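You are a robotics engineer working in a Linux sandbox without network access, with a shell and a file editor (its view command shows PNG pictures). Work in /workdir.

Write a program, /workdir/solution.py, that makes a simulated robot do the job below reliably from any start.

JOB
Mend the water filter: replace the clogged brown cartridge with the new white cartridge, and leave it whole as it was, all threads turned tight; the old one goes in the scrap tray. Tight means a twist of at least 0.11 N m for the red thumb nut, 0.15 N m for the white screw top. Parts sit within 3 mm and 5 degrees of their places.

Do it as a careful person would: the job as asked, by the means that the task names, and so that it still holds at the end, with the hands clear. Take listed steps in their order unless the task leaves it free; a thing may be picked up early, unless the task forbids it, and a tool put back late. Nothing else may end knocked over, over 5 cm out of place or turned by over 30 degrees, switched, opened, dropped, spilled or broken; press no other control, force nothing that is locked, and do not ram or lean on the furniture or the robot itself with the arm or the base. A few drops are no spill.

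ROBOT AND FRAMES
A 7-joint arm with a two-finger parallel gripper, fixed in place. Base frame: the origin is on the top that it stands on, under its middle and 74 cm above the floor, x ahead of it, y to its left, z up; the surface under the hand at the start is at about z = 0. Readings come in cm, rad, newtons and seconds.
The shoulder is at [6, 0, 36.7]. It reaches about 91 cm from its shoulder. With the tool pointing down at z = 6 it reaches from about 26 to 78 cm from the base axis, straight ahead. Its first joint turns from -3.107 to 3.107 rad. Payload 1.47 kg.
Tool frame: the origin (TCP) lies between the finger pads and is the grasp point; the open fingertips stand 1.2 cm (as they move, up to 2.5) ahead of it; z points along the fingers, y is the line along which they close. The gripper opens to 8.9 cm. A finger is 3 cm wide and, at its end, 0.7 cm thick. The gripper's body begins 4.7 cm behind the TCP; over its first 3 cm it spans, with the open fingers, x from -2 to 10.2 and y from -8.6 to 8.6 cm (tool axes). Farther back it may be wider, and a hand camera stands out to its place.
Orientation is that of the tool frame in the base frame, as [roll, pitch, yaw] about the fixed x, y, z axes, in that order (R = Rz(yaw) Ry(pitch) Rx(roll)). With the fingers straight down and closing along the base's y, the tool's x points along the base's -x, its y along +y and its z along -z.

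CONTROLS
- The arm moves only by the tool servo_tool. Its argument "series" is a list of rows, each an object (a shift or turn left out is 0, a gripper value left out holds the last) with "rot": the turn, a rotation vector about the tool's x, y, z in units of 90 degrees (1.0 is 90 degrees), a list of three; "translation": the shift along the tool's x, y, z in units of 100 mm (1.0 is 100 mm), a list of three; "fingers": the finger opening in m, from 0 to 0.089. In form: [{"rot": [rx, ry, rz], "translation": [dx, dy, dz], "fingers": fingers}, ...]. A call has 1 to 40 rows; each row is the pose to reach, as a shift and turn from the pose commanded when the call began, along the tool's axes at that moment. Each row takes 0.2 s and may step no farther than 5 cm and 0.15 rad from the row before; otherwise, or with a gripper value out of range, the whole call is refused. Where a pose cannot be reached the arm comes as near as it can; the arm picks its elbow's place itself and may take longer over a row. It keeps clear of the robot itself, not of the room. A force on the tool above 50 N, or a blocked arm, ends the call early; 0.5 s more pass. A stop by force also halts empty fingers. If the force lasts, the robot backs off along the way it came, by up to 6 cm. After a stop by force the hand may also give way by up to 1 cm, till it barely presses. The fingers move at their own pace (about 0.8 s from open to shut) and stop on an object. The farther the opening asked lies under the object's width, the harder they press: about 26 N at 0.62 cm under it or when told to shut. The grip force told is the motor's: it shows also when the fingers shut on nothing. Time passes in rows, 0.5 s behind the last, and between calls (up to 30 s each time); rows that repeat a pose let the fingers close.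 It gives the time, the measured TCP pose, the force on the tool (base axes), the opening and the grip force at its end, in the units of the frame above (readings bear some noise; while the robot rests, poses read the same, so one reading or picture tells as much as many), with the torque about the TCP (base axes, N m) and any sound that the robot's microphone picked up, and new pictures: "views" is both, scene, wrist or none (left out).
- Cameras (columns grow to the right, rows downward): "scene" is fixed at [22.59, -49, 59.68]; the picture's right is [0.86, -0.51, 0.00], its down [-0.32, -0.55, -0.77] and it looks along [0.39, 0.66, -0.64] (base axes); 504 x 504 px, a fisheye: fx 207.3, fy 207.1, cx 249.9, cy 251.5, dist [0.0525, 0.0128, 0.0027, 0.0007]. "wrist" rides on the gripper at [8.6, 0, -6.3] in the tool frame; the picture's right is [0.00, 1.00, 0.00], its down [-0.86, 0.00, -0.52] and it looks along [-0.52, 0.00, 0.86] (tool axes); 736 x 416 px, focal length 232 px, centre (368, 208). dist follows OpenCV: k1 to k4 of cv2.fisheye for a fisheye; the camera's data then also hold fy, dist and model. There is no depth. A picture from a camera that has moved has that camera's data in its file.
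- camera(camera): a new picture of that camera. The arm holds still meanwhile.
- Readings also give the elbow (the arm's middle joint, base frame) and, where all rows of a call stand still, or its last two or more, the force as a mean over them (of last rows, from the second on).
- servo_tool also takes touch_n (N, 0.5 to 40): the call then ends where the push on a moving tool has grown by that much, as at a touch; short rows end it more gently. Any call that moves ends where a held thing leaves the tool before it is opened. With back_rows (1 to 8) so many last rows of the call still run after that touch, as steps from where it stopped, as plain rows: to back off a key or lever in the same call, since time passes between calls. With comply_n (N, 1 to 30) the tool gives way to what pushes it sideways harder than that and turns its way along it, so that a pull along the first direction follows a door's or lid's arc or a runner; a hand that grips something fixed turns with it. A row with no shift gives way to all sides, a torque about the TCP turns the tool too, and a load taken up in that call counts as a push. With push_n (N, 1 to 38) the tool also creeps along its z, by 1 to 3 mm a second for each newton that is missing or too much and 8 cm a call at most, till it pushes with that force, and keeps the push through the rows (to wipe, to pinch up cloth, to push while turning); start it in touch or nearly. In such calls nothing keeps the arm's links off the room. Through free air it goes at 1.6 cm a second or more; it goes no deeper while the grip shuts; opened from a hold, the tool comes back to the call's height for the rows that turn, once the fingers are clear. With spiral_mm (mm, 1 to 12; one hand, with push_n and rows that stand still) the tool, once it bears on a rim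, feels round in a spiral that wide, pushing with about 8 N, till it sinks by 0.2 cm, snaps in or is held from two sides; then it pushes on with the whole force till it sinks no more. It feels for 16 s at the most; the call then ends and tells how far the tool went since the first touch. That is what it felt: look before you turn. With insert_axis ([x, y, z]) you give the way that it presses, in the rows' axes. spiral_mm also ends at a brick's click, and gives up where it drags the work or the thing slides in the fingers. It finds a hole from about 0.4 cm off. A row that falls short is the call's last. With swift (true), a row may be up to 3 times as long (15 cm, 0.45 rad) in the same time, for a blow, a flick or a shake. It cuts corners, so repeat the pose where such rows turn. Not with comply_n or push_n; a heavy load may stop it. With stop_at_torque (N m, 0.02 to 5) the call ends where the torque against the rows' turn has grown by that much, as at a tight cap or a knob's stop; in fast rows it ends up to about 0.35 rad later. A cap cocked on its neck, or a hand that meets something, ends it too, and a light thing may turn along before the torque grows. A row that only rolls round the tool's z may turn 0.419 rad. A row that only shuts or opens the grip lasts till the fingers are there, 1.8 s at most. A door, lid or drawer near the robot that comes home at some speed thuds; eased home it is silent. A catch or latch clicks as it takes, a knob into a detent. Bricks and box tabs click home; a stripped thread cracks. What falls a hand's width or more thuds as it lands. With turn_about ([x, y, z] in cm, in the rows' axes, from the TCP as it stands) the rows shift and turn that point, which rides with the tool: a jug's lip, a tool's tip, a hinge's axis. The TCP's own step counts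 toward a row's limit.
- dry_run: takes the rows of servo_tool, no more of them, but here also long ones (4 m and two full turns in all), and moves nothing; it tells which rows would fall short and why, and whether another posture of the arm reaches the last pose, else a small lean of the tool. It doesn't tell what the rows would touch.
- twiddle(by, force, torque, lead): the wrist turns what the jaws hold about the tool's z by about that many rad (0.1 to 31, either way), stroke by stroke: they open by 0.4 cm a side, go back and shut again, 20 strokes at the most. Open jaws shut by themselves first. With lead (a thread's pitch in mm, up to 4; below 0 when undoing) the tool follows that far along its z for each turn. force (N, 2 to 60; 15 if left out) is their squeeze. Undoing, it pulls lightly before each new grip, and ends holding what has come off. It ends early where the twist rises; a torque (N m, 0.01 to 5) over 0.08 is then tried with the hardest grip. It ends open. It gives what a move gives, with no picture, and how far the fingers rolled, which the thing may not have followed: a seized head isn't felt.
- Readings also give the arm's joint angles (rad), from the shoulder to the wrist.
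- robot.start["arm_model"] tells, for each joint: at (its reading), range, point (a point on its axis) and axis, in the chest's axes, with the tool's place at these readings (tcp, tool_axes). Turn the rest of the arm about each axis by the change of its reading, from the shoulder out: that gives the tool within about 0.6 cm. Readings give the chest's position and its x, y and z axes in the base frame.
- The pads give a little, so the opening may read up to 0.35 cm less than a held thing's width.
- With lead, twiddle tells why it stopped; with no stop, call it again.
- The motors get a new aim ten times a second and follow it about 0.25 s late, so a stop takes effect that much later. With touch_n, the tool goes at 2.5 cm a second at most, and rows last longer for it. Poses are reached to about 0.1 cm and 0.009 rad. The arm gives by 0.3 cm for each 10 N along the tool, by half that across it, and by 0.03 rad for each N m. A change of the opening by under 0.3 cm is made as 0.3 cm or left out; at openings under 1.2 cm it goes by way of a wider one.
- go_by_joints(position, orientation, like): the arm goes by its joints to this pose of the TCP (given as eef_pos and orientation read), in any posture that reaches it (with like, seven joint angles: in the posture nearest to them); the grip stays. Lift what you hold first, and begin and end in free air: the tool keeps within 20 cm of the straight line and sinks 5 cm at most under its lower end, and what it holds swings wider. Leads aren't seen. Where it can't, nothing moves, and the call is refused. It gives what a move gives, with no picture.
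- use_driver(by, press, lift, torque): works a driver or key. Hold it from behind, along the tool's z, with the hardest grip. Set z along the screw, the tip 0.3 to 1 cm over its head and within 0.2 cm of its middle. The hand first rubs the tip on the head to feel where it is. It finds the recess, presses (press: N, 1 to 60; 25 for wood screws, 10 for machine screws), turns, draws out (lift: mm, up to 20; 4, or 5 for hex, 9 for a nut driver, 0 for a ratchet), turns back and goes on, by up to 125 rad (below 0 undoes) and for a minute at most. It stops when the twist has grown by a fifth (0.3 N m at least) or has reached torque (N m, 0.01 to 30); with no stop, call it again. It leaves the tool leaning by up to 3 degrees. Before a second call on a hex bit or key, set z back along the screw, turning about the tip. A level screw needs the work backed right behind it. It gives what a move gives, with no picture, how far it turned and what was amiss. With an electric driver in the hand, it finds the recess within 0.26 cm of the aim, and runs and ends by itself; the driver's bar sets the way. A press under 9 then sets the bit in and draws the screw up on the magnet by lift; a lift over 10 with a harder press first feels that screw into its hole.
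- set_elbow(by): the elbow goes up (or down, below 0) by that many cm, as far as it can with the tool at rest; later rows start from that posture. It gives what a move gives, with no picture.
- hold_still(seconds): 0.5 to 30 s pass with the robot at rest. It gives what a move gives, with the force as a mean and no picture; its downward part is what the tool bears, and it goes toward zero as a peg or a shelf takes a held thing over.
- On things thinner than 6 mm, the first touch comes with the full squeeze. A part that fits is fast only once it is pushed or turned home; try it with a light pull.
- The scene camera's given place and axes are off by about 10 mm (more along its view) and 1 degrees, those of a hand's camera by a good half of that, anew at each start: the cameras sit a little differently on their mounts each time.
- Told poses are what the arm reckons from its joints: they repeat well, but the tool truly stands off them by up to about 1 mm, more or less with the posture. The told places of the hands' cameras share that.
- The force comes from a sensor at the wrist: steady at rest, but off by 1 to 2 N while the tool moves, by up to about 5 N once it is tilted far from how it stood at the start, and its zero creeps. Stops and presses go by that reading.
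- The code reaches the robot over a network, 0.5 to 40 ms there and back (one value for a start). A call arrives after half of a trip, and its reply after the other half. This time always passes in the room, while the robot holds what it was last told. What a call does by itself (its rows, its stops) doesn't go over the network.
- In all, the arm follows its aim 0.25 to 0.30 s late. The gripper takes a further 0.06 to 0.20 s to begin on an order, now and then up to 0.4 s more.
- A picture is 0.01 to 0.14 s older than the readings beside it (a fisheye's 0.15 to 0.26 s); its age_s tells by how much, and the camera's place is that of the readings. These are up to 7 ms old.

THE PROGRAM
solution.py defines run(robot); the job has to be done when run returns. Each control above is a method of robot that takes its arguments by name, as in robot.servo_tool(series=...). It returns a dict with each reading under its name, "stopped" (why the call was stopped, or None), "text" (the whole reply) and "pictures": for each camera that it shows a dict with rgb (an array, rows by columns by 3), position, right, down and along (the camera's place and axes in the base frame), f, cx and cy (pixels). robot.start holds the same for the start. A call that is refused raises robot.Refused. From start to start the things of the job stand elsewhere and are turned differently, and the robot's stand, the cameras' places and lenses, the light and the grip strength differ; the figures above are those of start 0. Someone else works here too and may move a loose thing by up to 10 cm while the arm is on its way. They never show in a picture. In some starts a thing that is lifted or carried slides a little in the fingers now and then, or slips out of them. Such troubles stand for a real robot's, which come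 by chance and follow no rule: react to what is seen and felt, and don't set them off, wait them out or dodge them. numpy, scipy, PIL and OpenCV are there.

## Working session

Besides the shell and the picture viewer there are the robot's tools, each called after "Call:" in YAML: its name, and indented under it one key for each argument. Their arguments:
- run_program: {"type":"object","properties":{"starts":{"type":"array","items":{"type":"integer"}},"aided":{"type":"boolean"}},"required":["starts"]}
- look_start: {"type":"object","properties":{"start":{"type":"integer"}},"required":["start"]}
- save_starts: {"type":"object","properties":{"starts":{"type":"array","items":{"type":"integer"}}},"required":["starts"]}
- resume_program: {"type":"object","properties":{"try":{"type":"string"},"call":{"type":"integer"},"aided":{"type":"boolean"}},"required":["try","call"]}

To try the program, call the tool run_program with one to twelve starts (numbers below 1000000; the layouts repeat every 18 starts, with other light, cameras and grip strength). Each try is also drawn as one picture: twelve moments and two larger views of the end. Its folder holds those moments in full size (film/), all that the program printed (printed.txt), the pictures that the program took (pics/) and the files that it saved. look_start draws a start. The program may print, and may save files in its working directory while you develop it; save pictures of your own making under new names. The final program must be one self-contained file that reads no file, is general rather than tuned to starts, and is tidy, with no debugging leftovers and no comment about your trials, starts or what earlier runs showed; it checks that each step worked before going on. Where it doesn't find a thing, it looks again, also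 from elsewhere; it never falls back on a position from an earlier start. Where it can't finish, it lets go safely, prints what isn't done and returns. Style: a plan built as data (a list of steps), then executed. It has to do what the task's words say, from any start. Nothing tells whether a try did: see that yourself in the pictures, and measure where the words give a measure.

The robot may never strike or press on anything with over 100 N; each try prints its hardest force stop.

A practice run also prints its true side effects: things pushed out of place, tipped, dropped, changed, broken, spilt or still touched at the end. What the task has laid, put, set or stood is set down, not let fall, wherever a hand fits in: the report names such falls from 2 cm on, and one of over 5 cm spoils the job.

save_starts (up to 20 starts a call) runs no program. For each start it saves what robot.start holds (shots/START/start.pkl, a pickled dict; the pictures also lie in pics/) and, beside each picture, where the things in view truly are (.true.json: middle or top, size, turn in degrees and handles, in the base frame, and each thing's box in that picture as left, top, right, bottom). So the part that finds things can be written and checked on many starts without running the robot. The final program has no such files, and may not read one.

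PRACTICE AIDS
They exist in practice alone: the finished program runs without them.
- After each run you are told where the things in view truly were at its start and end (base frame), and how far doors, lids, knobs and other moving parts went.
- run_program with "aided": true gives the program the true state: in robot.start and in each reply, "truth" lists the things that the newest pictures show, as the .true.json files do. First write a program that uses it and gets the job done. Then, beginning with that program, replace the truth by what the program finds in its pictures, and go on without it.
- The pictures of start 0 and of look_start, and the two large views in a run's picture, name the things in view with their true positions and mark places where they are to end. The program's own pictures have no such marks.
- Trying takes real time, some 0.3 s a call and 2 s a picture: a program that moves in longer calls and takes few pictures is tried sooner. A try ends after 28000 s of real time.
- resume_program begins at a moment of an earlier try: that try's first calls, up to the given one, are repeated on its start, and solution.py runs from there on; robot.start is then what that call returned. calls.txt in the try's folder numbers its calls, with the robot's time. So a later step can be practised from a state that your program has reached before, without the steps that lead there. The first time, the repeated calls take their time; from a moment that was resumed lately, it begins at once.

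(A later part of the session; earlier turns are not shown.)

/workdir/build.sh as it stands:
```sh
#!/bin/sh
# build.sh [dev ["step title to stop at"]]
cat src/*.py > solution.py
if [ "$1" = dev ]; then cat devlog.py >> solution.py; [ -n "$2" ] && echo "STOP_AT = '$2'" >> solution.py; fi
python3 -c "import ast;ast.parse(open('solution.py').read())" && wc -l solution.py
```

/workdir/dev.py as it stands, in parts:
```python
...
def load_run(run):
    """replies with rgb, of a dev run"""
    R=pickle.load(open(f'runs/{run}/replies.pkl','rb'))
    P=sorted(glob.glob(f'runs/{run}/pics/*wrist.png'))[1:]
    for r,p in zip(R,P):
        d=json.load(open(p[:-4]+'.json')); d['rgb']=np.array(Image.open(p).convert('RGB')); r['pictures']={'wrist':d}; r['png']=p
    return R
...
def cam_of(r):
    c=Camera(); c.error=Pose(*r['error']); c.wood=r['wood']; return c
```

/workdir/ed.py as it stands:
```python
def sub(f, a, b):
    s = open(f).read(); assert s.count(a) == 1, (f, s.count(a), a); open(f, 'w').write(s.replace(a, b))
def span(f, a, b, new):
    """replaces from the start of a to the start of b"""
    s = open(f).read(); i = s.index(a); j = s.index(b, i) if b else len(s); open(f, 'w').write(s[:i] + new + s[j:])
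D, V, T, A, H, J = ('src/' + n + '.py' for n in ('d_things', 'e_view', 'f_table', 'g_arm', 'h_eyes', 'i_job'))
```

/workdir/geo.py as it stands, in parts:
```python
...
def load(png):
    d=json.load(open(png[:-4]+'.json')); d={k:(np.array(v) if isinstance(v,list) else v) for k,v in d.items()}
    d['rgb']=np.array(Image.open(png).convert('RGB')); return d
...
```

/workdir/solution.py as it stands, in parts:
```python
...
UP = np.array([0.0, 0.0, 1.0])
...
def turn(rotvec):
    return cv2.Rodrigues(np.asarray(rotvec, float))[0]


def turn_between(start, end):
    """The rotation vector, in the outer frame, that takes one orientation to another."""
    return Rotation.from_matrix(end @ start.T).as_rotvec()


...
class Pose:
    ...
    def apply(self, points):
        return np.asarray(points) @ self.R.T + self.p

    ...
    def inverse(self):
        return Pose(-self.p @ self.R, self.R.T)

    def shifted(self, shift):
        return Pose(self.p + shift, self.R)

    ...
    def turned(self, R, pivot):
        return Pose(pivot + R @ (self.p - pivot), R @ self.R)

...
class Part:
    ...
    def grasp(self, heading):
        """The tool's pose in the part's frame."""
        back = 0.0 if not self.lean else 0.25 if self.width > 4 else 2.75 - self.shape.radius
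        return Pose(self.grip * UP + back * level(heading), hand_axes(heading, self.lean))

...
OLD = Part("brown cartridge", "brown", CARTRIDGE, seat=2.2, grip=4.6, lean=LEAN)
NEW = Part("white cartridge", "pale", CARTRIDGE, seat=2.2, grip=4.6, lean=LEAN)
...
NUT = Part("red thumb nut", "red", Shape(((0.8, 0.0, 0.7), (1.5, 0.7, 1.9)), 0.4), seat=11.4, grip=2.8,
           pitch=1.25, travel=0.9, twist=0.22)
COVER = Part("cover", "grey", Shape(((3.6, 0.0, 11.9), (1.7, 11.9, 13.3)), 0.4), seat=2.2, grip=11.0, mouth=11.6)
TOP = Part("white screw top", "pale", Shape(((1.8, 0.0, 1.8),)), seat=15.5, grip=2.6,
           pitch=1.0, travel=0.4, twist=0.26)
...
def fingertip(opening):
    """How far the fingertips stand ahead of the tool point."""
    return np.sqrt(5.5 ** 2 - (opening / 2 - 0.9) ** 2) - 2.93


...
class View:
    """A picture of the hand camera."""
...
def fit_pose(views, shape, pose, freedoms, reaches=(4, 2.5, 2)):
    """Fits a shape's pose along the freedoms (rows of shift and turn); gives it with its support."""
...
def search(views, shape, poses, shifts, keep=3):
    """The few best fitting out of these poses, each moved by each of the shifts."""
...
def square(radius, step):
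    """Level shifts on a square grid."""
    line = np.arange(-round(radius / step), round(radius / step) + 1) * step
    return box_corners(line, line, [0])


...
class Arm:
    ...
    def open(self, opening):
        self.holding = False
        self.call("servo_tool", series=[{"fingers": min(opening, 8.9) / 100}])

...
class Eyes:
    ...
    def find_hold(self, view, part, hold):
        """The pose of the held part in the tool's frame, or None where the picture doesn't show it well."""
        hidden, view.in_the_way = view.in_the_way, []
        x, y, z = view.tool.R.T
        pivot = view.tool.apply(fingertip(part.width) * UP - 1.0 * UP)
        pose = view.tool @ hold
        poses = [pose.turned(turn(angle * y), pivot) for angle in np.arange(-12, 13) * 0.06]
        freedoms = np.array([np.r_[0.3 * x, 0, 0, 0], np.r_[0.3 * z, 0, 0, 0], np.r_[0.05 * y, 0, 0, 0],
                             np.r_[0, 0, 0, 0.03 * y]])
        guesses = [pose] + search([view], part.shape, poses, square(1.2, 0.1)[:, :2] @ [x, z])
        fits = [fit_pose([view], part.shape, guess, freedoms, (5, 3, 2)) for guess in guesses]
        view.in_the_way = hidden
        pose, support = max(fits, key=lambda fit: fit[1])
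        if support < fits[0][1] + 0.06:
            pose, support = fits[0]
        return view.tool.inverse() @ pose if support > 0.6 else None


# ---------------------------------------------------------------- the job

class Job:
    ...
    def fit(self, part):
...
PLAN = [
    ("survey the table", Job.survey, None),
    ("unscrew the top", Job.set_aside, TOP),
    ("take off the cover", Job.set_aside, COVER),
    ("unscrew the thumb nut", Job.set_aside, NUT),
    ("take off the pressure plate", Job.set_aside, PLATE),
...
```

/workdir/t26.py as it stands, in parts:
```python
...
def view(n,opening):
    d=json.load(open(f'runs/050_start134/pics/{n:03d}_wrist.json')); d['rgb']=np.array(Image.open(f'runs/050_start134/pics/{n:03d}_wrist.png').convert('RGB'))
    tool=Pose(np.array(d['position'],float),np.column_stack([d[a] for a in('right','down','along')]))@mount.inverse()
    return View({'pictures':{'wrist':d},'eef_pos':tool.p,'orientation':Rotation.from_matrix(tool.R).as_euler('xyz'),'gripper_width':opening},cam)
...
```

```bash
cd /workdir; grep -l find_hold t*.py st*.py; ls runs/*/replies.pkl | cut -d/ -f2 | cut -c1-3 | uniq -c | tr '\n' ';'; f=$(grep -l find_hold t*.py | grep -v t26 | xargs ls -t | head -1); echo $f; cat $f; cat lib0.py | head -40
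```

```text
t11.py
t26.py
st1.py
      6 013;      5 014;      4 015;      8 021;     10 027;      8 028;     12 032;     12 033;      4 035;      3 037;      4 041;      4 042;t11.py
# whole job, kinematically, with vision stubbed
from t10 import *
def setup(run,s):
    R=load_run(run); n=[i for i,r in enumerate(R) if r['step']=='survey the table']
    R=[R[i] for i in n]; cam=cam_of(R[-1]); views=[View(r,cam) for r in R]
    job=Job(Kin(s)); sc=job.scene; T={t['name']:t for r in R for t in r['truth']}
    sc.filter=at_height(T['water filter base']['centre'],0); sc.tray=at_height(T['scrap tray']['centre'],0)
    c=np.array(T['new white cartridge']['centre']); tilt=np.radians(T['new white cartridge']['tilt'])
    away=unit(at_height(c-T['cartridge board']['centre'],0)) if 'cartridge board' in T else level(0)
    Rr=turn(tilt*np.cross(UP,away)); sc.loose[NEW]=Pose(c-2*Rr[:,2],Rr)
    sc.chart(views); job.pilot.rise(42)
    arm,eyes=job.arm,job.eyes
    def grip(w): arm.call('servo_tool',series=[{'fingers':w/100}]); arm.robot.r['gripper_force']=20; arm.holding=True; return True
    def twiddle(turns,part,torque):
        if turns<0: grip(part.width); return 'come off'
        return 'rose'
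    def lower(place,exp):
        job.move(at_height(place,exp)); return None if exp in (ROD_TIP,ROD_TIP-COVER.mouth) else exp
    job.caught=lambda:True; arm.grip=grip; arm.twiddle=twiddle; job.lower=lower
    eyes.find_base=lambda *a,**k:sc.filter; eyes.clings=lambda *a:False; eyes.survey=lambda:None; eyes.sight_tray=lambda *a:True; eyes.height_on_rod=lambda *a:None
    eyes.find_hold=lambda v,p,h:h; eyes.sight=lambda part: bool(eyes.close_views(part,sc.middle(part),1))
    class V: 
        def __init__(s): s.tool=arm.pose; s.eye=arm.pose@MT; s.in_the_way=[]
    eyes.look=V
    return job,views
def play(run,s,show=True):
    job,views=setup(run,s); t0=time.time(); out=[]; parks={}
    for title,step,part in PLAN:
        try: step(job,part)
        except Trouble as t: out.append(f'!! {title}: {t}'); break
        if step is Job.set_aside: parks[part.name.split()[-1]]=tuple(int(x) for x in job.scene.middle(part)[:2])
    print(s,job.scene.filter[:2],parks,out,round(time.time()-t0))
    return job,views
if __name__=='__main__':
    for run in sys.argv[1:]: play(run,int(run.split('start')[1]))
import numpy as np
from scipy.spatial.transform import Rotation as Rot
from PIL import Image
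np.set_printoptions(precision=3,suppress=True,linewidth=200)
def Rof(r): return Rot.from_euler('xyz', r['orientation']).as_matrix()
def down(yaw, lean=0.0):
    """tool x points along heading yaw (rad); hand leans toward +x by lean"""
    x=np.array([np.cos(yaw),np.sin(yaw),0]); z=np.array([0,0,-1.0]); y=np.cross(z,x)
    return np.column_stack([x,y,z])@Rot.from_rotvec([0,-lean,0]).as_matrix()
def tip(w): return 1.27+np.sqrt(5.5**2-(3.5465-(8.89-w)/2)**2)-4.204
def tr(r,names):
    for t in r.get('truth',[]):
        if any(n in t['name'] for n in names): print('   TRUE',t['name'],t.get('centre'),t.get('yaw'),t.get('tilt'),t.get('foot_top_z'))
class Arm:
    def __init__(s,robot):
        s.r=robot; s.last=robot.start; s.sync()
    def sync(s): s.cp,s.cR=s.p,s.R
    @property
    def p(s): return np.array(s.last['eef_pos'])
    @property
    def R(s): return Rof(s.last)
    def show(s,tag):
        l=s.last
        extra=[x for x in l['text'].split('\n') if x.split(':')[0] not in ('time_s','eef_pos','orientation','contact_force','ft_torque','gripper_width','gripper_force','joint angles','elbow','chest position','chest axes')]
        print(tag,'t',l['time_s'],'p',l['eef_pos'],'err',s.p-s.cp,Rot.from_matrix(s.R@s.cR.T).as_rotvec(),'F',l['contact_force'],'T',l['ft_torque'],'w',l['gripper_width'],l['gripper_force'],'q',l['joint angles'],*extra)
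    def move(s,p=None,R=None,fingers=None,step=4.0,hold=0,tag='move',**kw):
        p0,R0=s.cp,s.cR
        R=R0 if R is None else R
        p=p0 if p is None else np.array(p,float)
        d=R0.T@(p-p0); rv=Rot.from_matrix(R0.T@R).as_rotvec()
        n=int(max(1,np.ceil(np.linalg.norm(d)/step),np.ceil(np.linalg.norm(rv)/0.14)))
        rows=[{'translation':list(d*k/n/10),'rot':list(rv*k/n/(np.pi/2))} for k in range(1,n+1)]
        rows+= [dict(rows[-1]) for _ in range(hold)]
        if fingers is not None:
            for r in rows: r['fingers']=fingers
        s.last=s.r.servo_tool(series=rows,**kw)
        s.cp,s.cR=p,R
        s.show(tag)
        if s.last['stopped'] or 'push_n' in kw or 'comply_n' in kw:
            if 'touch_n' in kw:
```

```bash
cd /workdir; cat t10.py | head -50; grep -n "def load_run" -A16 *.py | head -40
```

```text
from dev import *
import time
class Kin(FakeRobot):
    """kinematic stand-in"""
    def __init__(s,st):
        super().__init__(st); s.r=dict(s.start); s.k=Kinematics(s.start); s.q=np.array(s.r['joint angles']); s.log=[]
    def _set(s,pose,q):
        s.q=q; s.r=dict(s.r); s.r['eef_pos']=pose.p; s.r['orientation']=Rotation.from_matrix(pose.R).as_euler('xyz'); s.r['joint angles']=q; s.r['stopped']=None; c=pose@MT; s.r['pictures']={'wrist':dict(s.r['pictures']['wrist'],position=c.p,right=c.R[:,0],down=c.R[:,1],along=c.R[:,2])}; return s.r
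    def go_by_joints(s,position,orientation,like): return s._set(Pose(np.array(position),Rotation.from_euler('xyz',orientation).as_matrix()),np.array(like))
    def servo_tool(s,series,**k):
        p=tool_pose(s.r); row=series[-1]
        if 'fingers' in row: s.r['gripper_width']=row['fingers']*100
        g=p@Pose(np.array(row.get('translation',[0,0,0]))*10.,turn(np.array(row.get('rot',[0,0,0]))*np.pi/2))
        path=s.k.follow(s.q,p,g)
        return s._set(g,path[-1]) if path else s._set(p,s.q)
if __name__=='__main__':
  for s in (2,5,7,8,11,13):
    R=load_run(f'013_start{s}')[:13]
    cam=cam_of(R[12]); views=[View(r,cam) for r in R[:12]]
    job=Job(Kin(s)); sc=job.scene; T={t['name']:t for r in R for t in r['truth']}
    sc.filter=at_height(T['water filter base']['centre'],0); sc.tray=at_height(T['scrap tray']['centre'],0)
    sc.chart(views); job.pilot.rise(42)
    c=np.array(T['new white cartridge']['centre']); t0=time.time()
    vs=job.eyes.close_views(NEW,c,2)
    print(s,c,[(np.round(v.eye.p-c,0),round(float(np.arccos(-v.tool.R[2,2])),2)) for v in vs],round(time.time()-t0,1))
    tilt=np.radians(T['new white cartridge']['tilt'])
    for h in (np.arange(4)*np.pi/2 if tilt else [0]):
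        Rr=turn(tilt*level(h)); sc.loose[NEW]=Pose(c-2*Rr[:,2],Rr); sc.chart(views); t0=time.time()
        rk=job.pilot.rank(job.grasps(NEW),7.2,[NEW])
        print('   ',len(rk),[(round(float(x[0]),1),round(float(bearing(x[1].R[:,0])),1),round(float(np.degrees(np.arccos(-x[1].R[2,2]))))) for x in rk[:3]],round(time.time()-t0,1))
dev.py:27:def load_run(run):
dev.py-28-    """replies with rgb, of a dev run"""
dev.py-29-    R=pickle.load(open(f'runs/{run}/replies.pkl','rb'))
dev.py-30-    P=sorted(glob.glob(f'runs/{run}/pics/*wrist.png'))[1:]
dev.py-31-    for r,p in zip(R,P):
dev.py-32-        d=json.load(open(p[:-4]+'.json')); d['rgb']=np.array(Image.open(p).convert('RGB')); r['pictures']={'wrist':d}; r['png']=p
dev.py-33-    return R
dev.py-34-class FakeRobot:
dev.py-35-    class Refused(Exception): pass
dev.py-36-    def __init__(s,st): s.start=pickle.load(open(f'shots/{st%36}/start.pkl','rb'))
dev.py-37-def cam_of(r):
dev.py-38-    c=Camera(); c.error=Pose(*r['error']); c.wood=r['wood']; return c
```

```bash
cd /workdir; cat > t27.py <<'EOF'
from dev import *
import solution as S, sys, collections, time
NAMES={OLD:"clogged brown cartridge",NEW:"new white cartridge",COVER:"filter cover"}
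STEP={t:p for t,_,p in PLAN}
def fits_for(view,part,hold):
    x,y,z=view.tool.R.T
    pivot=view.tool.apply(fingertip(part.width)*UP-1.0*UP); pose=view.tool@hold
    poses=[pose.turned(turn(a*y),pivot) for a in np.arange(-12,13)*0.06]
    fr=np.array([np.r_[0.3*x,0,0,0],np.r_[0.3*z,0,0,0],np.r_[0.05*y,0,0,0],np.r_[0,0,0,0.03*y]])
    sh=square(1.2,0.1)[:,:2]@[x,z]
    guesses=[pose]+search([view],part.shape,[pose],sh)+search([view],part.shape,poses,sh)
    return pose,[fit_pose([view],part.shape,g,fr,(5,3,2)) for g in guesses]
out=[]; rng=np.random.default_rng(int(sys.argv[1]))
runs=sorted(r.split('/')[1] for k in ('032','033','035') for r in glob.glob(f'runs/{k}_*/replies.pkl'))[int(sys.argv[1])::2]
for run in runs:
    for r in load_run(run):
        part=STEP.get(r['step'])
        if not r['holding'] or part is None or 'truth' not in r: continue
        t={t['name']:t for t in r['truth']}.get(NAMES.get(part,part.name))
        if t is None: continue
        v=View(r,cam_of(r)); nominal=part.grasp(0).inverse(); c=np.array(t['centre'])
        if np.linalg.norm((v.tool@nominal).apply(part.shape.height/2*UP)-c)>2: continue
        for k in range(3 if part in (TOP,NUT) else 2):
            d=np.zeros(3) if k==0 else rng.uniform(-1,1,3)*[0.6,0.8,0.15 if rng.random()<0.5 else 0]
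            hold=nominal.turned(turn([0,d[2],0]),fingertip(part.width)*UP-UP).shifted([d[0],0,d[1]])
            pose,fits=fits_for(v,part,hold)
            out.append((run,r['png'][-13:-10],part.name,k,[(s,float(np.arccos(np.clip(f.R[:,2]@pose.R[:,2],-1,1))),float(np.linalg.norm(f.apply(part.shape.height/2*UP)-c)),abs(float(np.degrees(np.arccos(min(f.R[2,2],1))))-t['tilt'])) for f,s in fits]))
    pickle.dump(out,open(f'hold{sys.argv[1]}.pkl','wb'))
EOF
export OMP_NUM_THREADS=1 OPENBLAS_NUM_THREADS=1; (timeout 420 python3 t27.py 0 & timeout 420 python3 t27.py 1; wait); cat > t28.py <<'EOF'
import pickle,collections
D=pickle.load(open('hold0.pkl','rb'))+pickle.load(open('hold1.pkl','rb'))
def old(f):
    g=[f[0]]+f[2:]; b=max(g,key=lambda x:x[0]); return f[0] if b[0]<f[0][0]+0.06 else b
def new(pen,first):
    return lambda f:max(enumerate(f),key=lambda e:e[1][0]-pen*e[1][1]+first*(e[0]==0))[1]
print(len(D))
for name,rule in [('old',old)]+[(f'new {p} {q}',new(p,q)) for p in (0,0.15,0.25,0.35) for q in (0.06,0.03)]:
    c=collections.Counter()
    for run,n,part,k,f in D:
        b=rule(f); key=(part.split()[-1][:4],min(k,1))
        if b[0]<=0.6: c['none',min(k,1)]+=1
        elif b[2]>0.4 or b[3]>6: c[key]+=1
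    print(name,sum(c.values()),dict(c))
EOF
python3 t28.py
```

```text
1286
old 119 {('nut', 1): 36, ('top', 1): 49, ('none', 0): 3, ('none', 1): 6, ('nut', 0): 6, ('cove', 0): 1, ('cove', 1): 2, ('spac', 1): 7, ('bloc', 0): 3, ('bloc', 1): 4, ('cart', 1): 1, ('top', 0): 1}
new 0 0.06 48 {('cart', 1): 2, ('none', 0): 2, ('none', 1): 2, ('nut', 0): 6, ('nut', 1): 13, ('cove', 0): 1, ('cove', 1): 2, ('top', 1): 10, ('spac', 1): 2, ('bloc', 0): 3, ('bloc', 1): 4, ('top', 0): 1}
new 0 0.03 53 {('cart', 1): 2, ('none', 0): 2, ('none', 1): 2, ('nut', 0): 7, ('nut', 1): 13, ('cove', 0): 1, ('cove', 1): 2, ('top', 0): 3, ('top', 1): 12, ('spac', 1): 2, ('bloc', 0): 3, ('bloc', 1): 4}
new 0.15 0.06 35 {('cart', 1): 2, ('none', 0): 2, ('none', 1): 2, ('cove', 0): 1, ('cove', 1): 2, ('spac', 1): 1, ('top', 1): 3, ('bloc', 0): 3, ('nut', 0): 5, ('nut', 1): 11, ('bloc', 1): 3}
new 0.15 0.03 35 {('cart', 1): 2, ('none', 0): 2, ('none', 1): 2, ('cove', 0): 1, ('cove', 1): 2, ('spac', 1): 1, ('top', 1): 3, ('bloc', 0): 3, ('nut', 0): 5, ('nut', 1): 11, ('bloc', 1): 3}
new 0.25 0.06 36 {('cart', 1): 3, ('none', 0): 2, ('none', 1): 3, ('cove', 0): 1, ('cove', 1): 2, ('top', 1): 3, ('bloc', 0): 3, ('nut', 0): 5, ('nut', 1): 11, ('bloc', 1): 3}
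new 0.25 0.03 34 {('cart', 1): 2, ('none', 0): 2, ('none', 1): 2, ('cove', 0): 1, ('cove', 1): 2, ('top', 1): 3, ('bloc', 0): 3, ('nut', 0): 5, ('nut', 1): 11, ('bloc', 1): 3}
new 0.35 0.06 38 {('cart', 1): 4, ('none', 0): 2, ('none', 1): 3, ('cove', 0): 1, ('cove', 1): 2, ('top', 1): 4, ('bloc', 0): 3, ('nut', 0): 5, ('nut', 1): 11, ('bloc', 1): 3}
new 0.35 0.03 35 {('cart', 1): 3, ('none', 0): 2, ('none', 1): 2, ('cove', 0): 1, ('cove', 1): 2, ('top', 1): 3, ('bloc', 0): 3, ('nut', 0): 5, ('nut', 1): 11, ('bloc', 1): 3}
```

```bash
cd /workdir; cat >> t28.py <<'EOF'
print()
rule=new(0.25,0.03)
for run,n,part,k,f in D:
    b=rule(f)
    if b[0]<=0.6 or b[2]>0.4 or b[3]>6: print(run,n,part.split()[-1],k,f.index(b),' '.join(f'({s:.2f} a{a:.2f} e{e:.1f} t{t:.0f})' for s,a,e,t in f))
EOF
python3 t28.py | tail -35
```

```text
032_start68 367 cartridge 1 1 (0.50 a0.10 e0.5 t2) (0.65 a0.04 e0.5 t6) (0.65 a0.05 e0.1 t1) (0.64 a0.05 e0.1 t1) (0.57 a0.01 e0.3 t4)
032_start72 227 cartridge 0 0 (0.50 a0.01 e0.1 t0) (0.48 a0.00 e0.4 t1) (0.48 a0.00 e0.4 t1) (0.52 a0.09 e0.4 t4) (0.35 a0.46 e0.7 t25)
032_start72 227 cartridge 1 3 (0.35 a0.07 e1.0 t2) (0.51 a0.08 e0.5 t2) (0.52 a0.06 e0.5 t1) (0.56 a0.10 e0.8 t3) (0.51 a0.08 e0.5 t2)
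032_start76 099 cover 0 4 (0.65 a0.03 e0.2 t2) (0.63 a0.03 e0.2 t2) (0.63 a0.03 e0.2 t2) (0.65 a0.03 e0.2 t2) (0.76 a0.05 e0.5 t3)
032_start76 099 cover 1 4 (0.61 a0.03 e0.2 t2) (0.63 a0.03 e0.2 t2) (0.63 a0.03 e0.2 t2) (0.65 a0.03 e0.2 t2) (0.74 a0.05 e0.5 t3)
032_start76 101 cover 1 4 (0.42 a0.05 e1.0 t3) (0.68 a0.03 e0.2 t2) (0.68 a0.03 e0.2 t2) (0.68 a0.03 e0.2 t2) (0.76 a0.05 e0.4 t3)
035_start38 300 top 1 2 (0.68 a0.07 e1.4 t5) (0.70 a0.00 e0.4 t9) (0.94 a0.26 e1.0 t23) (0.88 a0.54 e0.2 t40) (0.88 a0.54 e0.2 t39)
032_start75 189 block 0 2 (0.63 a0.00 e0.1 t0) (0.60 a0.09 e0.9 t5) (0.80 a0.03 e0.8 t2) (0.60 a0.09 e0.9 t5) (0.63 a0.00 e0.1 t0)
032_start77 123 nut 0 0 (0.93 a0.03 e0.5 t0) (0.93 a0.03 e0.5 t1) (0.93 a0.03 e0.5 t1) (0.93 a0.03 e0.5 t1) (0.93 a0.03 e0.5 t1)
032_start77 123 nut 1 1 (0.64 a0.07 e2.8 t8) (0.93 a0.12 e0.5 t1) (0.93 a0.12 e0.5 t0) (0.93 a0.12 e0.5 t1) (0.93 a0.12 e0.5 t0)
032_start77 123 nut 2 2 (0.35 a0.06 e1.2 t2) (0.93 a0.03 e0.5 t1) (0.93 a0.03 e0.5 t1) (0.93 a0.03 e0.5 t1) (0.93 a0.03 e0.5 t1)
032_start77 240 block 0 0 (0.95 a0.01 e0.2 t179) (0.94 a0.01 e0.2 t179) (0.74 a0.04 e0.8 t177) (0.62 a0.11 e0.3 t173) (0.93 a0.00 e0.2 t179)
032_start77 240 block 1 1 (0.45 a0.06 e0.7 t175) (0.93 a0.00 e0.2 t179) (0.60 a0.11 e0.3 t173) (0.93 a0.00 e0.2 t179) (0.74 a0.04 e0.8 t177)
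032_start77 344 block 0 0 (0.97 a0.01 e0.1 t180) (0.98 a0.01 e0.1 t180) (0.97 a0.01 e0.1 t180) (0.97 a0.00 e0.2 t180) (0.97 a0.00 e0.2 t180)
032_start77 344 block 1 2 (0.28 a0.06 e0.5 t179) (0.97 a0.03 e0.1 t180) (0.98 a0.03 e0.1 t180) (0.97 a0.03 e0.1 t180) (0.97 a0.04 e0.2 t180)
032_start79 240 cartridge 1 3 (0.39 a0.02 e0.8 t3) (0.55 a0.07 e0.9 t1) (0.55 a0.07 e0.9 t1) (0.74 a0.14 e0.4 t6) (0.71 a0.04 e0.1 t0)
032_start79 265 cartridge 0 2 (0.44 a0.00 e0.1 t1) (0.44 a0.06 e0.4 t2) (0.55 a0.06 e0.3 t2) (0.44 a0.06 e0.4 t2) (0.51 a0.09 e0.2 t4)
032_start79 265 cartridge 1 1 (0.43 a0.00 e0.1 t1) (0.55 a0.06 e0.3 t2) (0.53 a0.06 e0.3 t2) (0.55 a0.06 e0.3 t2) (0.50 a0.09 e0.2 t4)
033_start81 126 nut 2 1 (0.39 a0.03 e0.9 t3) (0.77 a0.07 e0.4 t1) (0.67 a0.68 e1.1 t44) (0.68 a0.70 e1.1 t45) (0.61 a0.70 e1.1 t44)
033_start87 076 top 2 3 (0.70 a0.03 e1.1 t3) (0.71 a0.06 e1.4 t5) (0.85 a0.67 e0.2 t35) (0.93 a0.66 e0.2 t34) (0.68 a0.56 e0.4 t29)
033_start92 079 top 2 2 (0.80 a0.06 e2.6 t9) (0.80 a0.06 e2.6 t10) (1.00 a0.54 e0.7 t25) (0.97 a0.70 e0.4 t34) (0.97 a0.70 e0.3 t34)
033_start92 174 block 1 1 (0.13 a0.01 e0.8 t0) (0.87 a0.06 e0.6 t3) (0.70 a0.02 e0.7 t1) (0.86 a0.06 e0.6 t3) (0.87 a0.06 e0.6 t3)
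035_start39 179 nut 0 4 (0.48 a0.01 e0.4 t60) (0.47 a0.00 e0.4 t59) (0.83 a0.67 e0.6 t22) (0.87 a0.68 e0.7 t21) (0.87 a0.68 e0.7 t21)
035_start39 179 nut 1 2 (0.43 a0.17 e2.0 t47) (0.52 a0.07 e0.4 t60) (0.87 a0.75 e0.7 t21) (0.87 a0.75 e0.7 t21) (0.87 a0.75 e0.7 t21)
035_start39 179 nut 2 3 (0.47 a0.07 e0.5 t56) (0.50 a0.00 e0.4 t60) (0.87 a0.68 e0.7 t21) (0.87 a0.67 e0.6 t21) (0.87 a0.68 e0.7 t21)
035_start39 183 nut 0 4 (0.48 a0.07 e0.5 t20) (0.48 a0.06 e0.5 t19) (0.89 a0.67 e0.6 t23) (0.89 a0.67 e0.6 t23) (0.90 a0.67 e0.6 t23)
035_start39 183 nut 1 0 (0.91 a0.57 e0.5 t22) (0.49 a0.00 e0.4 t11) (0.90 a0.59 e0.6 t23) (0.90 a0.59 e0.6 t23) (0.85 a0.58 e0.5 t22)
035_start39 183 nut 2 2 (0.15 a0.26 e2.1 t4) (0.90 a0.59 e0.6 t23) (0.90 a0.59 e0.6 t23) (0.84 a0.61 e0.6 t22) (0.90 a0.59 e0.6 t23)
035_start39 185 nut 0 4 (0.45 a0.07 e0.5 t56) (0.47 a0.06 e0.4 t56) (0.82 a0.67 e0.6 t21) (0.82 a0.67 e0.6 t22) (0.84 a0.73 e0.6 t18)
035_start39 185 nut 1 3 (0.52 a0.11 e0.5 t56) (0.49 a0.10 e0.4 t56) (0.82 a0.63 e0.6 t22) (0.84 a0.64 e0.6 t21) (0.81 a0.64 e0.6 t21)
035_start39 185 nut 2 2 (0.47 a0.01 e0.4 t56) (0.51 a0.01 e0.5 t56) (0.81 a0.75 e0.6 t22) (0.79 a0.75 e0.6 t22) (0.80 a0.75 e0.6 t21)
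035_start39 189 nut 0 2 (0.49 a0.07 e0.5 t45) (0.50 a0.07 e0.5 t44) (0.91 a0.68 e0.6 t2) (0.88 a0.68 e0.5 t2) (0.84 a0.67 e0.5 t2)
035_start39 189 nut 1 4 (0.51 a0.08 e0.7 t45) (0.50 a0.07 e0.5 t45) (0.84 a0.68 e0.5 t2) (0.83 a0.71 e0.6 t0) (0.87 a0.73 e0.6 t1)
035_start39 189 nut 2 3 (0.17 a0.03 e1.8 t39) (0.49 a0.07 e0.5 t45) (0.85 a0.68 e0.5 t2) (0.88 a0.68 e0.5 t2) (0.87 a0.73 e0.6 t1)
```

```bash
cd /workdir; sed -i 's/+search(\[view\],part.shape,poses,sh)$/+search([view],part.shape,poses,sh)+search([view],part.shape,poses[9:16],sh)/' t27.py; export OMP_NUM_THREADS=1 OPENBLAS_NUM_THREADS=1; (timeout 500 python3 t27.py 0 & timeout 500 python3 t27.py 1; wait); cat > t28.py <<'EOF'
import pickle,collections
D=pickle.load(open('hold0.pkl','rb'))+pickle.load(open('hold1.pkl','rb'))
D=[d for d in D if d[0]!='035_start39' and d[4][0][3]<150 and not (d[0]=='032_start77' and d[1]=='123')]
def new(idx,pen,first):
    return lambda f:max(((i,f[i]) for i in idx),key=lambda e:e[1][0]-pen*e[1][1]+first*(e[0]==0))[1]
print(len(D))
for idx in ((0,2,3,4),(0,1,2,3,4),(0,2,3,4,5,6,7),(0,1,2,3,4,5,6,7),(0,2,3,5,6)):
  for p,q in ((0.25,0.03),(0.2,0.04)):
    c=collections.Counter(); rule=new(idx,p,q)
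    for run,n,part,k,f in D:
        b=rule(f); key=(part.split()[-1][:4],min(k,1))
        if b[0]<=0.6: c['none',min(k,1)]+=1
        elif b[2]>0.4 or b[3]>6: c[key]+=1
    print(idx,p,q,sum(c.values()),dict(c))
EOF
python3 t28.py
```

```text
1248
(0, 2, 3, 4) 0.25 0.03 89 {('nut', 1): 19, ('none', 1): 12, ('top', 1): 44, ('none', 0): 3, ('cove', 0): 1, ('cove', 1): 2, ('spac', 1): 5, ('bloc', 0): 1, ('cart', 1): 1, ('bloc', 1): 1}
(0, 2, 3, 4) 0.2 0.04 89 {('nut', 1): 21, ('top', 1): 44, ('none', 0): 3, ('none', 1): 10, ('cove', 0): 1, ('cove', 1): 2, ('spac', 1): 5, ('bloc', 0): 1, ('cart', 1): 1, ('bloc', 1): 1}
(0, 1, 2, 3, 4) 0.25 0.03 15 {('cart', 1): 2, ('none', 0): 2, ('none', 1): 2, ('cove', 0): 1, ('cove', 1): 2, ('top', 1): 3, ('bloc', 0): 1, ('nut', 1): 1, ('bloc', 1): 1}
(0, 1, 2, 3, 4) 0.2 0.04 15 {('cart', 1): 2, ('none', 0): 2, ('none', 1): 2, ('cove', 0): 1, ('cove', 1): 2, ('top', 1): 3, ('bloc', 0): 1, ('nut', 1): 1, ('bloc', 1): 1}
(0, 2, 3, 4, 5, 6, 7) 0.25 0.03 11 {('none', 0): 2, ('none', 1): 2, ('cove', 0): 1, ('cove', 1): 2, ('spac', 1): 1, ('bloc', 0): 1, ('cart', 1): 1, ('bloc', 1): 1}
(0, 2, 3, 4, 5, 6, 7) 0.2 0.04 12 {('none', 0): 2, ('none', 1): 2, ('cove', 0): 1, ('cove', 1): 2, ('spac', 1): 2, ('bloc', 0): 1, ('cart', 1): 1, ('bloc', 1): 1}
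(0, 1, 2, 3, 4, 5, 6, 7) 0.25 0.03 11 {('cart', 1): 2, ('none', 0): 2, ('none', 1): 2, ('cove', 0): 1, ('cove', 1): 2, ('bloc', 0): 1, ('bloc', 1): 1}
(0, 1, 2, 3, 4, 5, 6, 7) 0.2 0.04 11 {('cart', 1): 2, ('none', 0): 2, ('none', 1): 2, ('cove', 0): 1, ('cove', 1): 2, ('bloc', 0): 1, ('bloc', 1): 1}
(0, 2, 3, 5, 6) 0.25 0.03 17 {('spac', 1): 8, ('none', 0): 2, ('none', 1): 2, ('bloc', 0): 1, ('cart', 1): 2, ('nut', 1): 1, ('bloc', 1): 1}
(0, 2, 3, 5, 6) 0.2 0.04 17 {('spac', 1): 8, ('none', 0): 2, ('none', 1): 2, ('bloc', 0): 1, ('cart', 1): 2, ('nut', 1): 1, ('bloc', 1): 1}
```

```bash
cd /workdir; cp solution.py clean_050.py; cp -r src src_050; cat > e4.py <<'EOF'
from ed import *
s=open(H).read()
i=s.index("        poses = [pose.turned(turn(angle * y), pivot) for angle in np.arange(-12, 13) * 0.06]")
j=s.index("        return view.tool.inverse() @ pose if support > 0.6 else None")
s=s[:i]+'''        freedoms = np.array([np.r_[0.3 * x, 0, 0, 0], np.r_[0.3 * z, 0, 0, 0], np.r_[0.05 * y, 0, 0, 0],
                             np.r_[0, 0, 0, 0.03 * y]])
        guesses = [pose]
        for count in (3, 12):
            slanted = [pose.turned(turn(angle * y), pivot) for angle in np.arange(-count, count + 1) * 0.06]
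            guesses += search([view], part.shape, slanted, square(1.2, 0.1)[:, :2] @ [x, z])
        fits = [fit_pose([view], part.shape, guess, freedoms, (5, 3, 2)) for guess in guesses]
        view.in_the_way = hidden
        # A squat part has much the same outline at a second slant, so the least change is preferred.
        merits = [support - 0.25 * np.linalg.norm(turn_between(pose.R, fit.R)) for fit, support in fits]
        merits[0] += 0.03
        pose, support = fits[np.argmax(merits)]
'''+s[j:]
open(H,'w').write(s)
EOF
PYTHONPATH=. python3 e4.py; ./build.sh; diff clean_050.py solution.py; python3 t26.py | grep -v "    fit"; awk 'length>120' solution.py | wc -l
```

```text
1648 solution.py
1154d1153
<         poses = [pose.turned(turn(angle * y), pivot) for angle in np.arange(-12, 13) * 0.06]
1157c1156,1159
<         guesses = [pose] + search([view], part.shape, poses, square(1.2, 0.1)[:, :2] @ [x, z])
---
>         guesses = [pose]
>         for count in (3, 12):
>             slanted = [pose.turned(turn(angle * y), pivot) for angle in np.arange(-count, count + 1) * 0.06]
>             guesses += search([view], part.shape, slanted, square(1.2, 0.1)[:, :2] @ [x, z])
1160,1162c1162,1165
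<         pose, support = max(fits, key=lambda fit: fit[1])
<         if support < fits[0][1] + 0.06:
<             pose, support = fits[0]
---
>         # A squat part has much the same outline at a second slant, so the least change is preferred.
>         merits = [support - 0.25 * np.linalg.norm(turn_between(pose.R, fit.R)) for fit, support in fits]
>         merits[0] += 0.03
>         pose, support = fits[np.argmax(merits)]
[array([28.79, 34.48, 26.98]), array([28.81, 34.47, 26.97]), array([28.81, 34.52, 26.98]), array([28.78, 34.49, 26.99]), array([28.78, 34.47, 21.53]), array([30.14, 28.63, 28.02]), array([36.9 , 28.75, 27.05])]
[28.84 34.7   0.  ] 0.9026160836219788 [ 0.19 -0.33  0.3 ]
552 [28.92 34.68 21.23] lean -0.3 (array([-0.05, -0.01, -0.51]), -0.3)
556 [45.53 38.39  8.7 ] lean 37.1 (array([-0.1 , -0.01, -0.53]), 0.1)
561 [40.78 47.9   8.7 ] lean 37.4 (array([-0.08, -0.01, -0.52]), -0.1)
566 [49.55 28.45  8.76] lean 37.3 (array([-0.08, -0.01, -0.5 ]), 0.7)
568 [49.56 28.54 12.71] lean -0.2 (array([-0.13,  0.  , -0.55]), 1.0)
575 [50.87 45.78  8.63] lean 36.8 (array([-0.22, -0.01, -0.59]), 4.2)
787 [28.82 34.76 21.19] lean -0.4 (array([-0.02, -0.01, -0.12]), -0.3)
0
```

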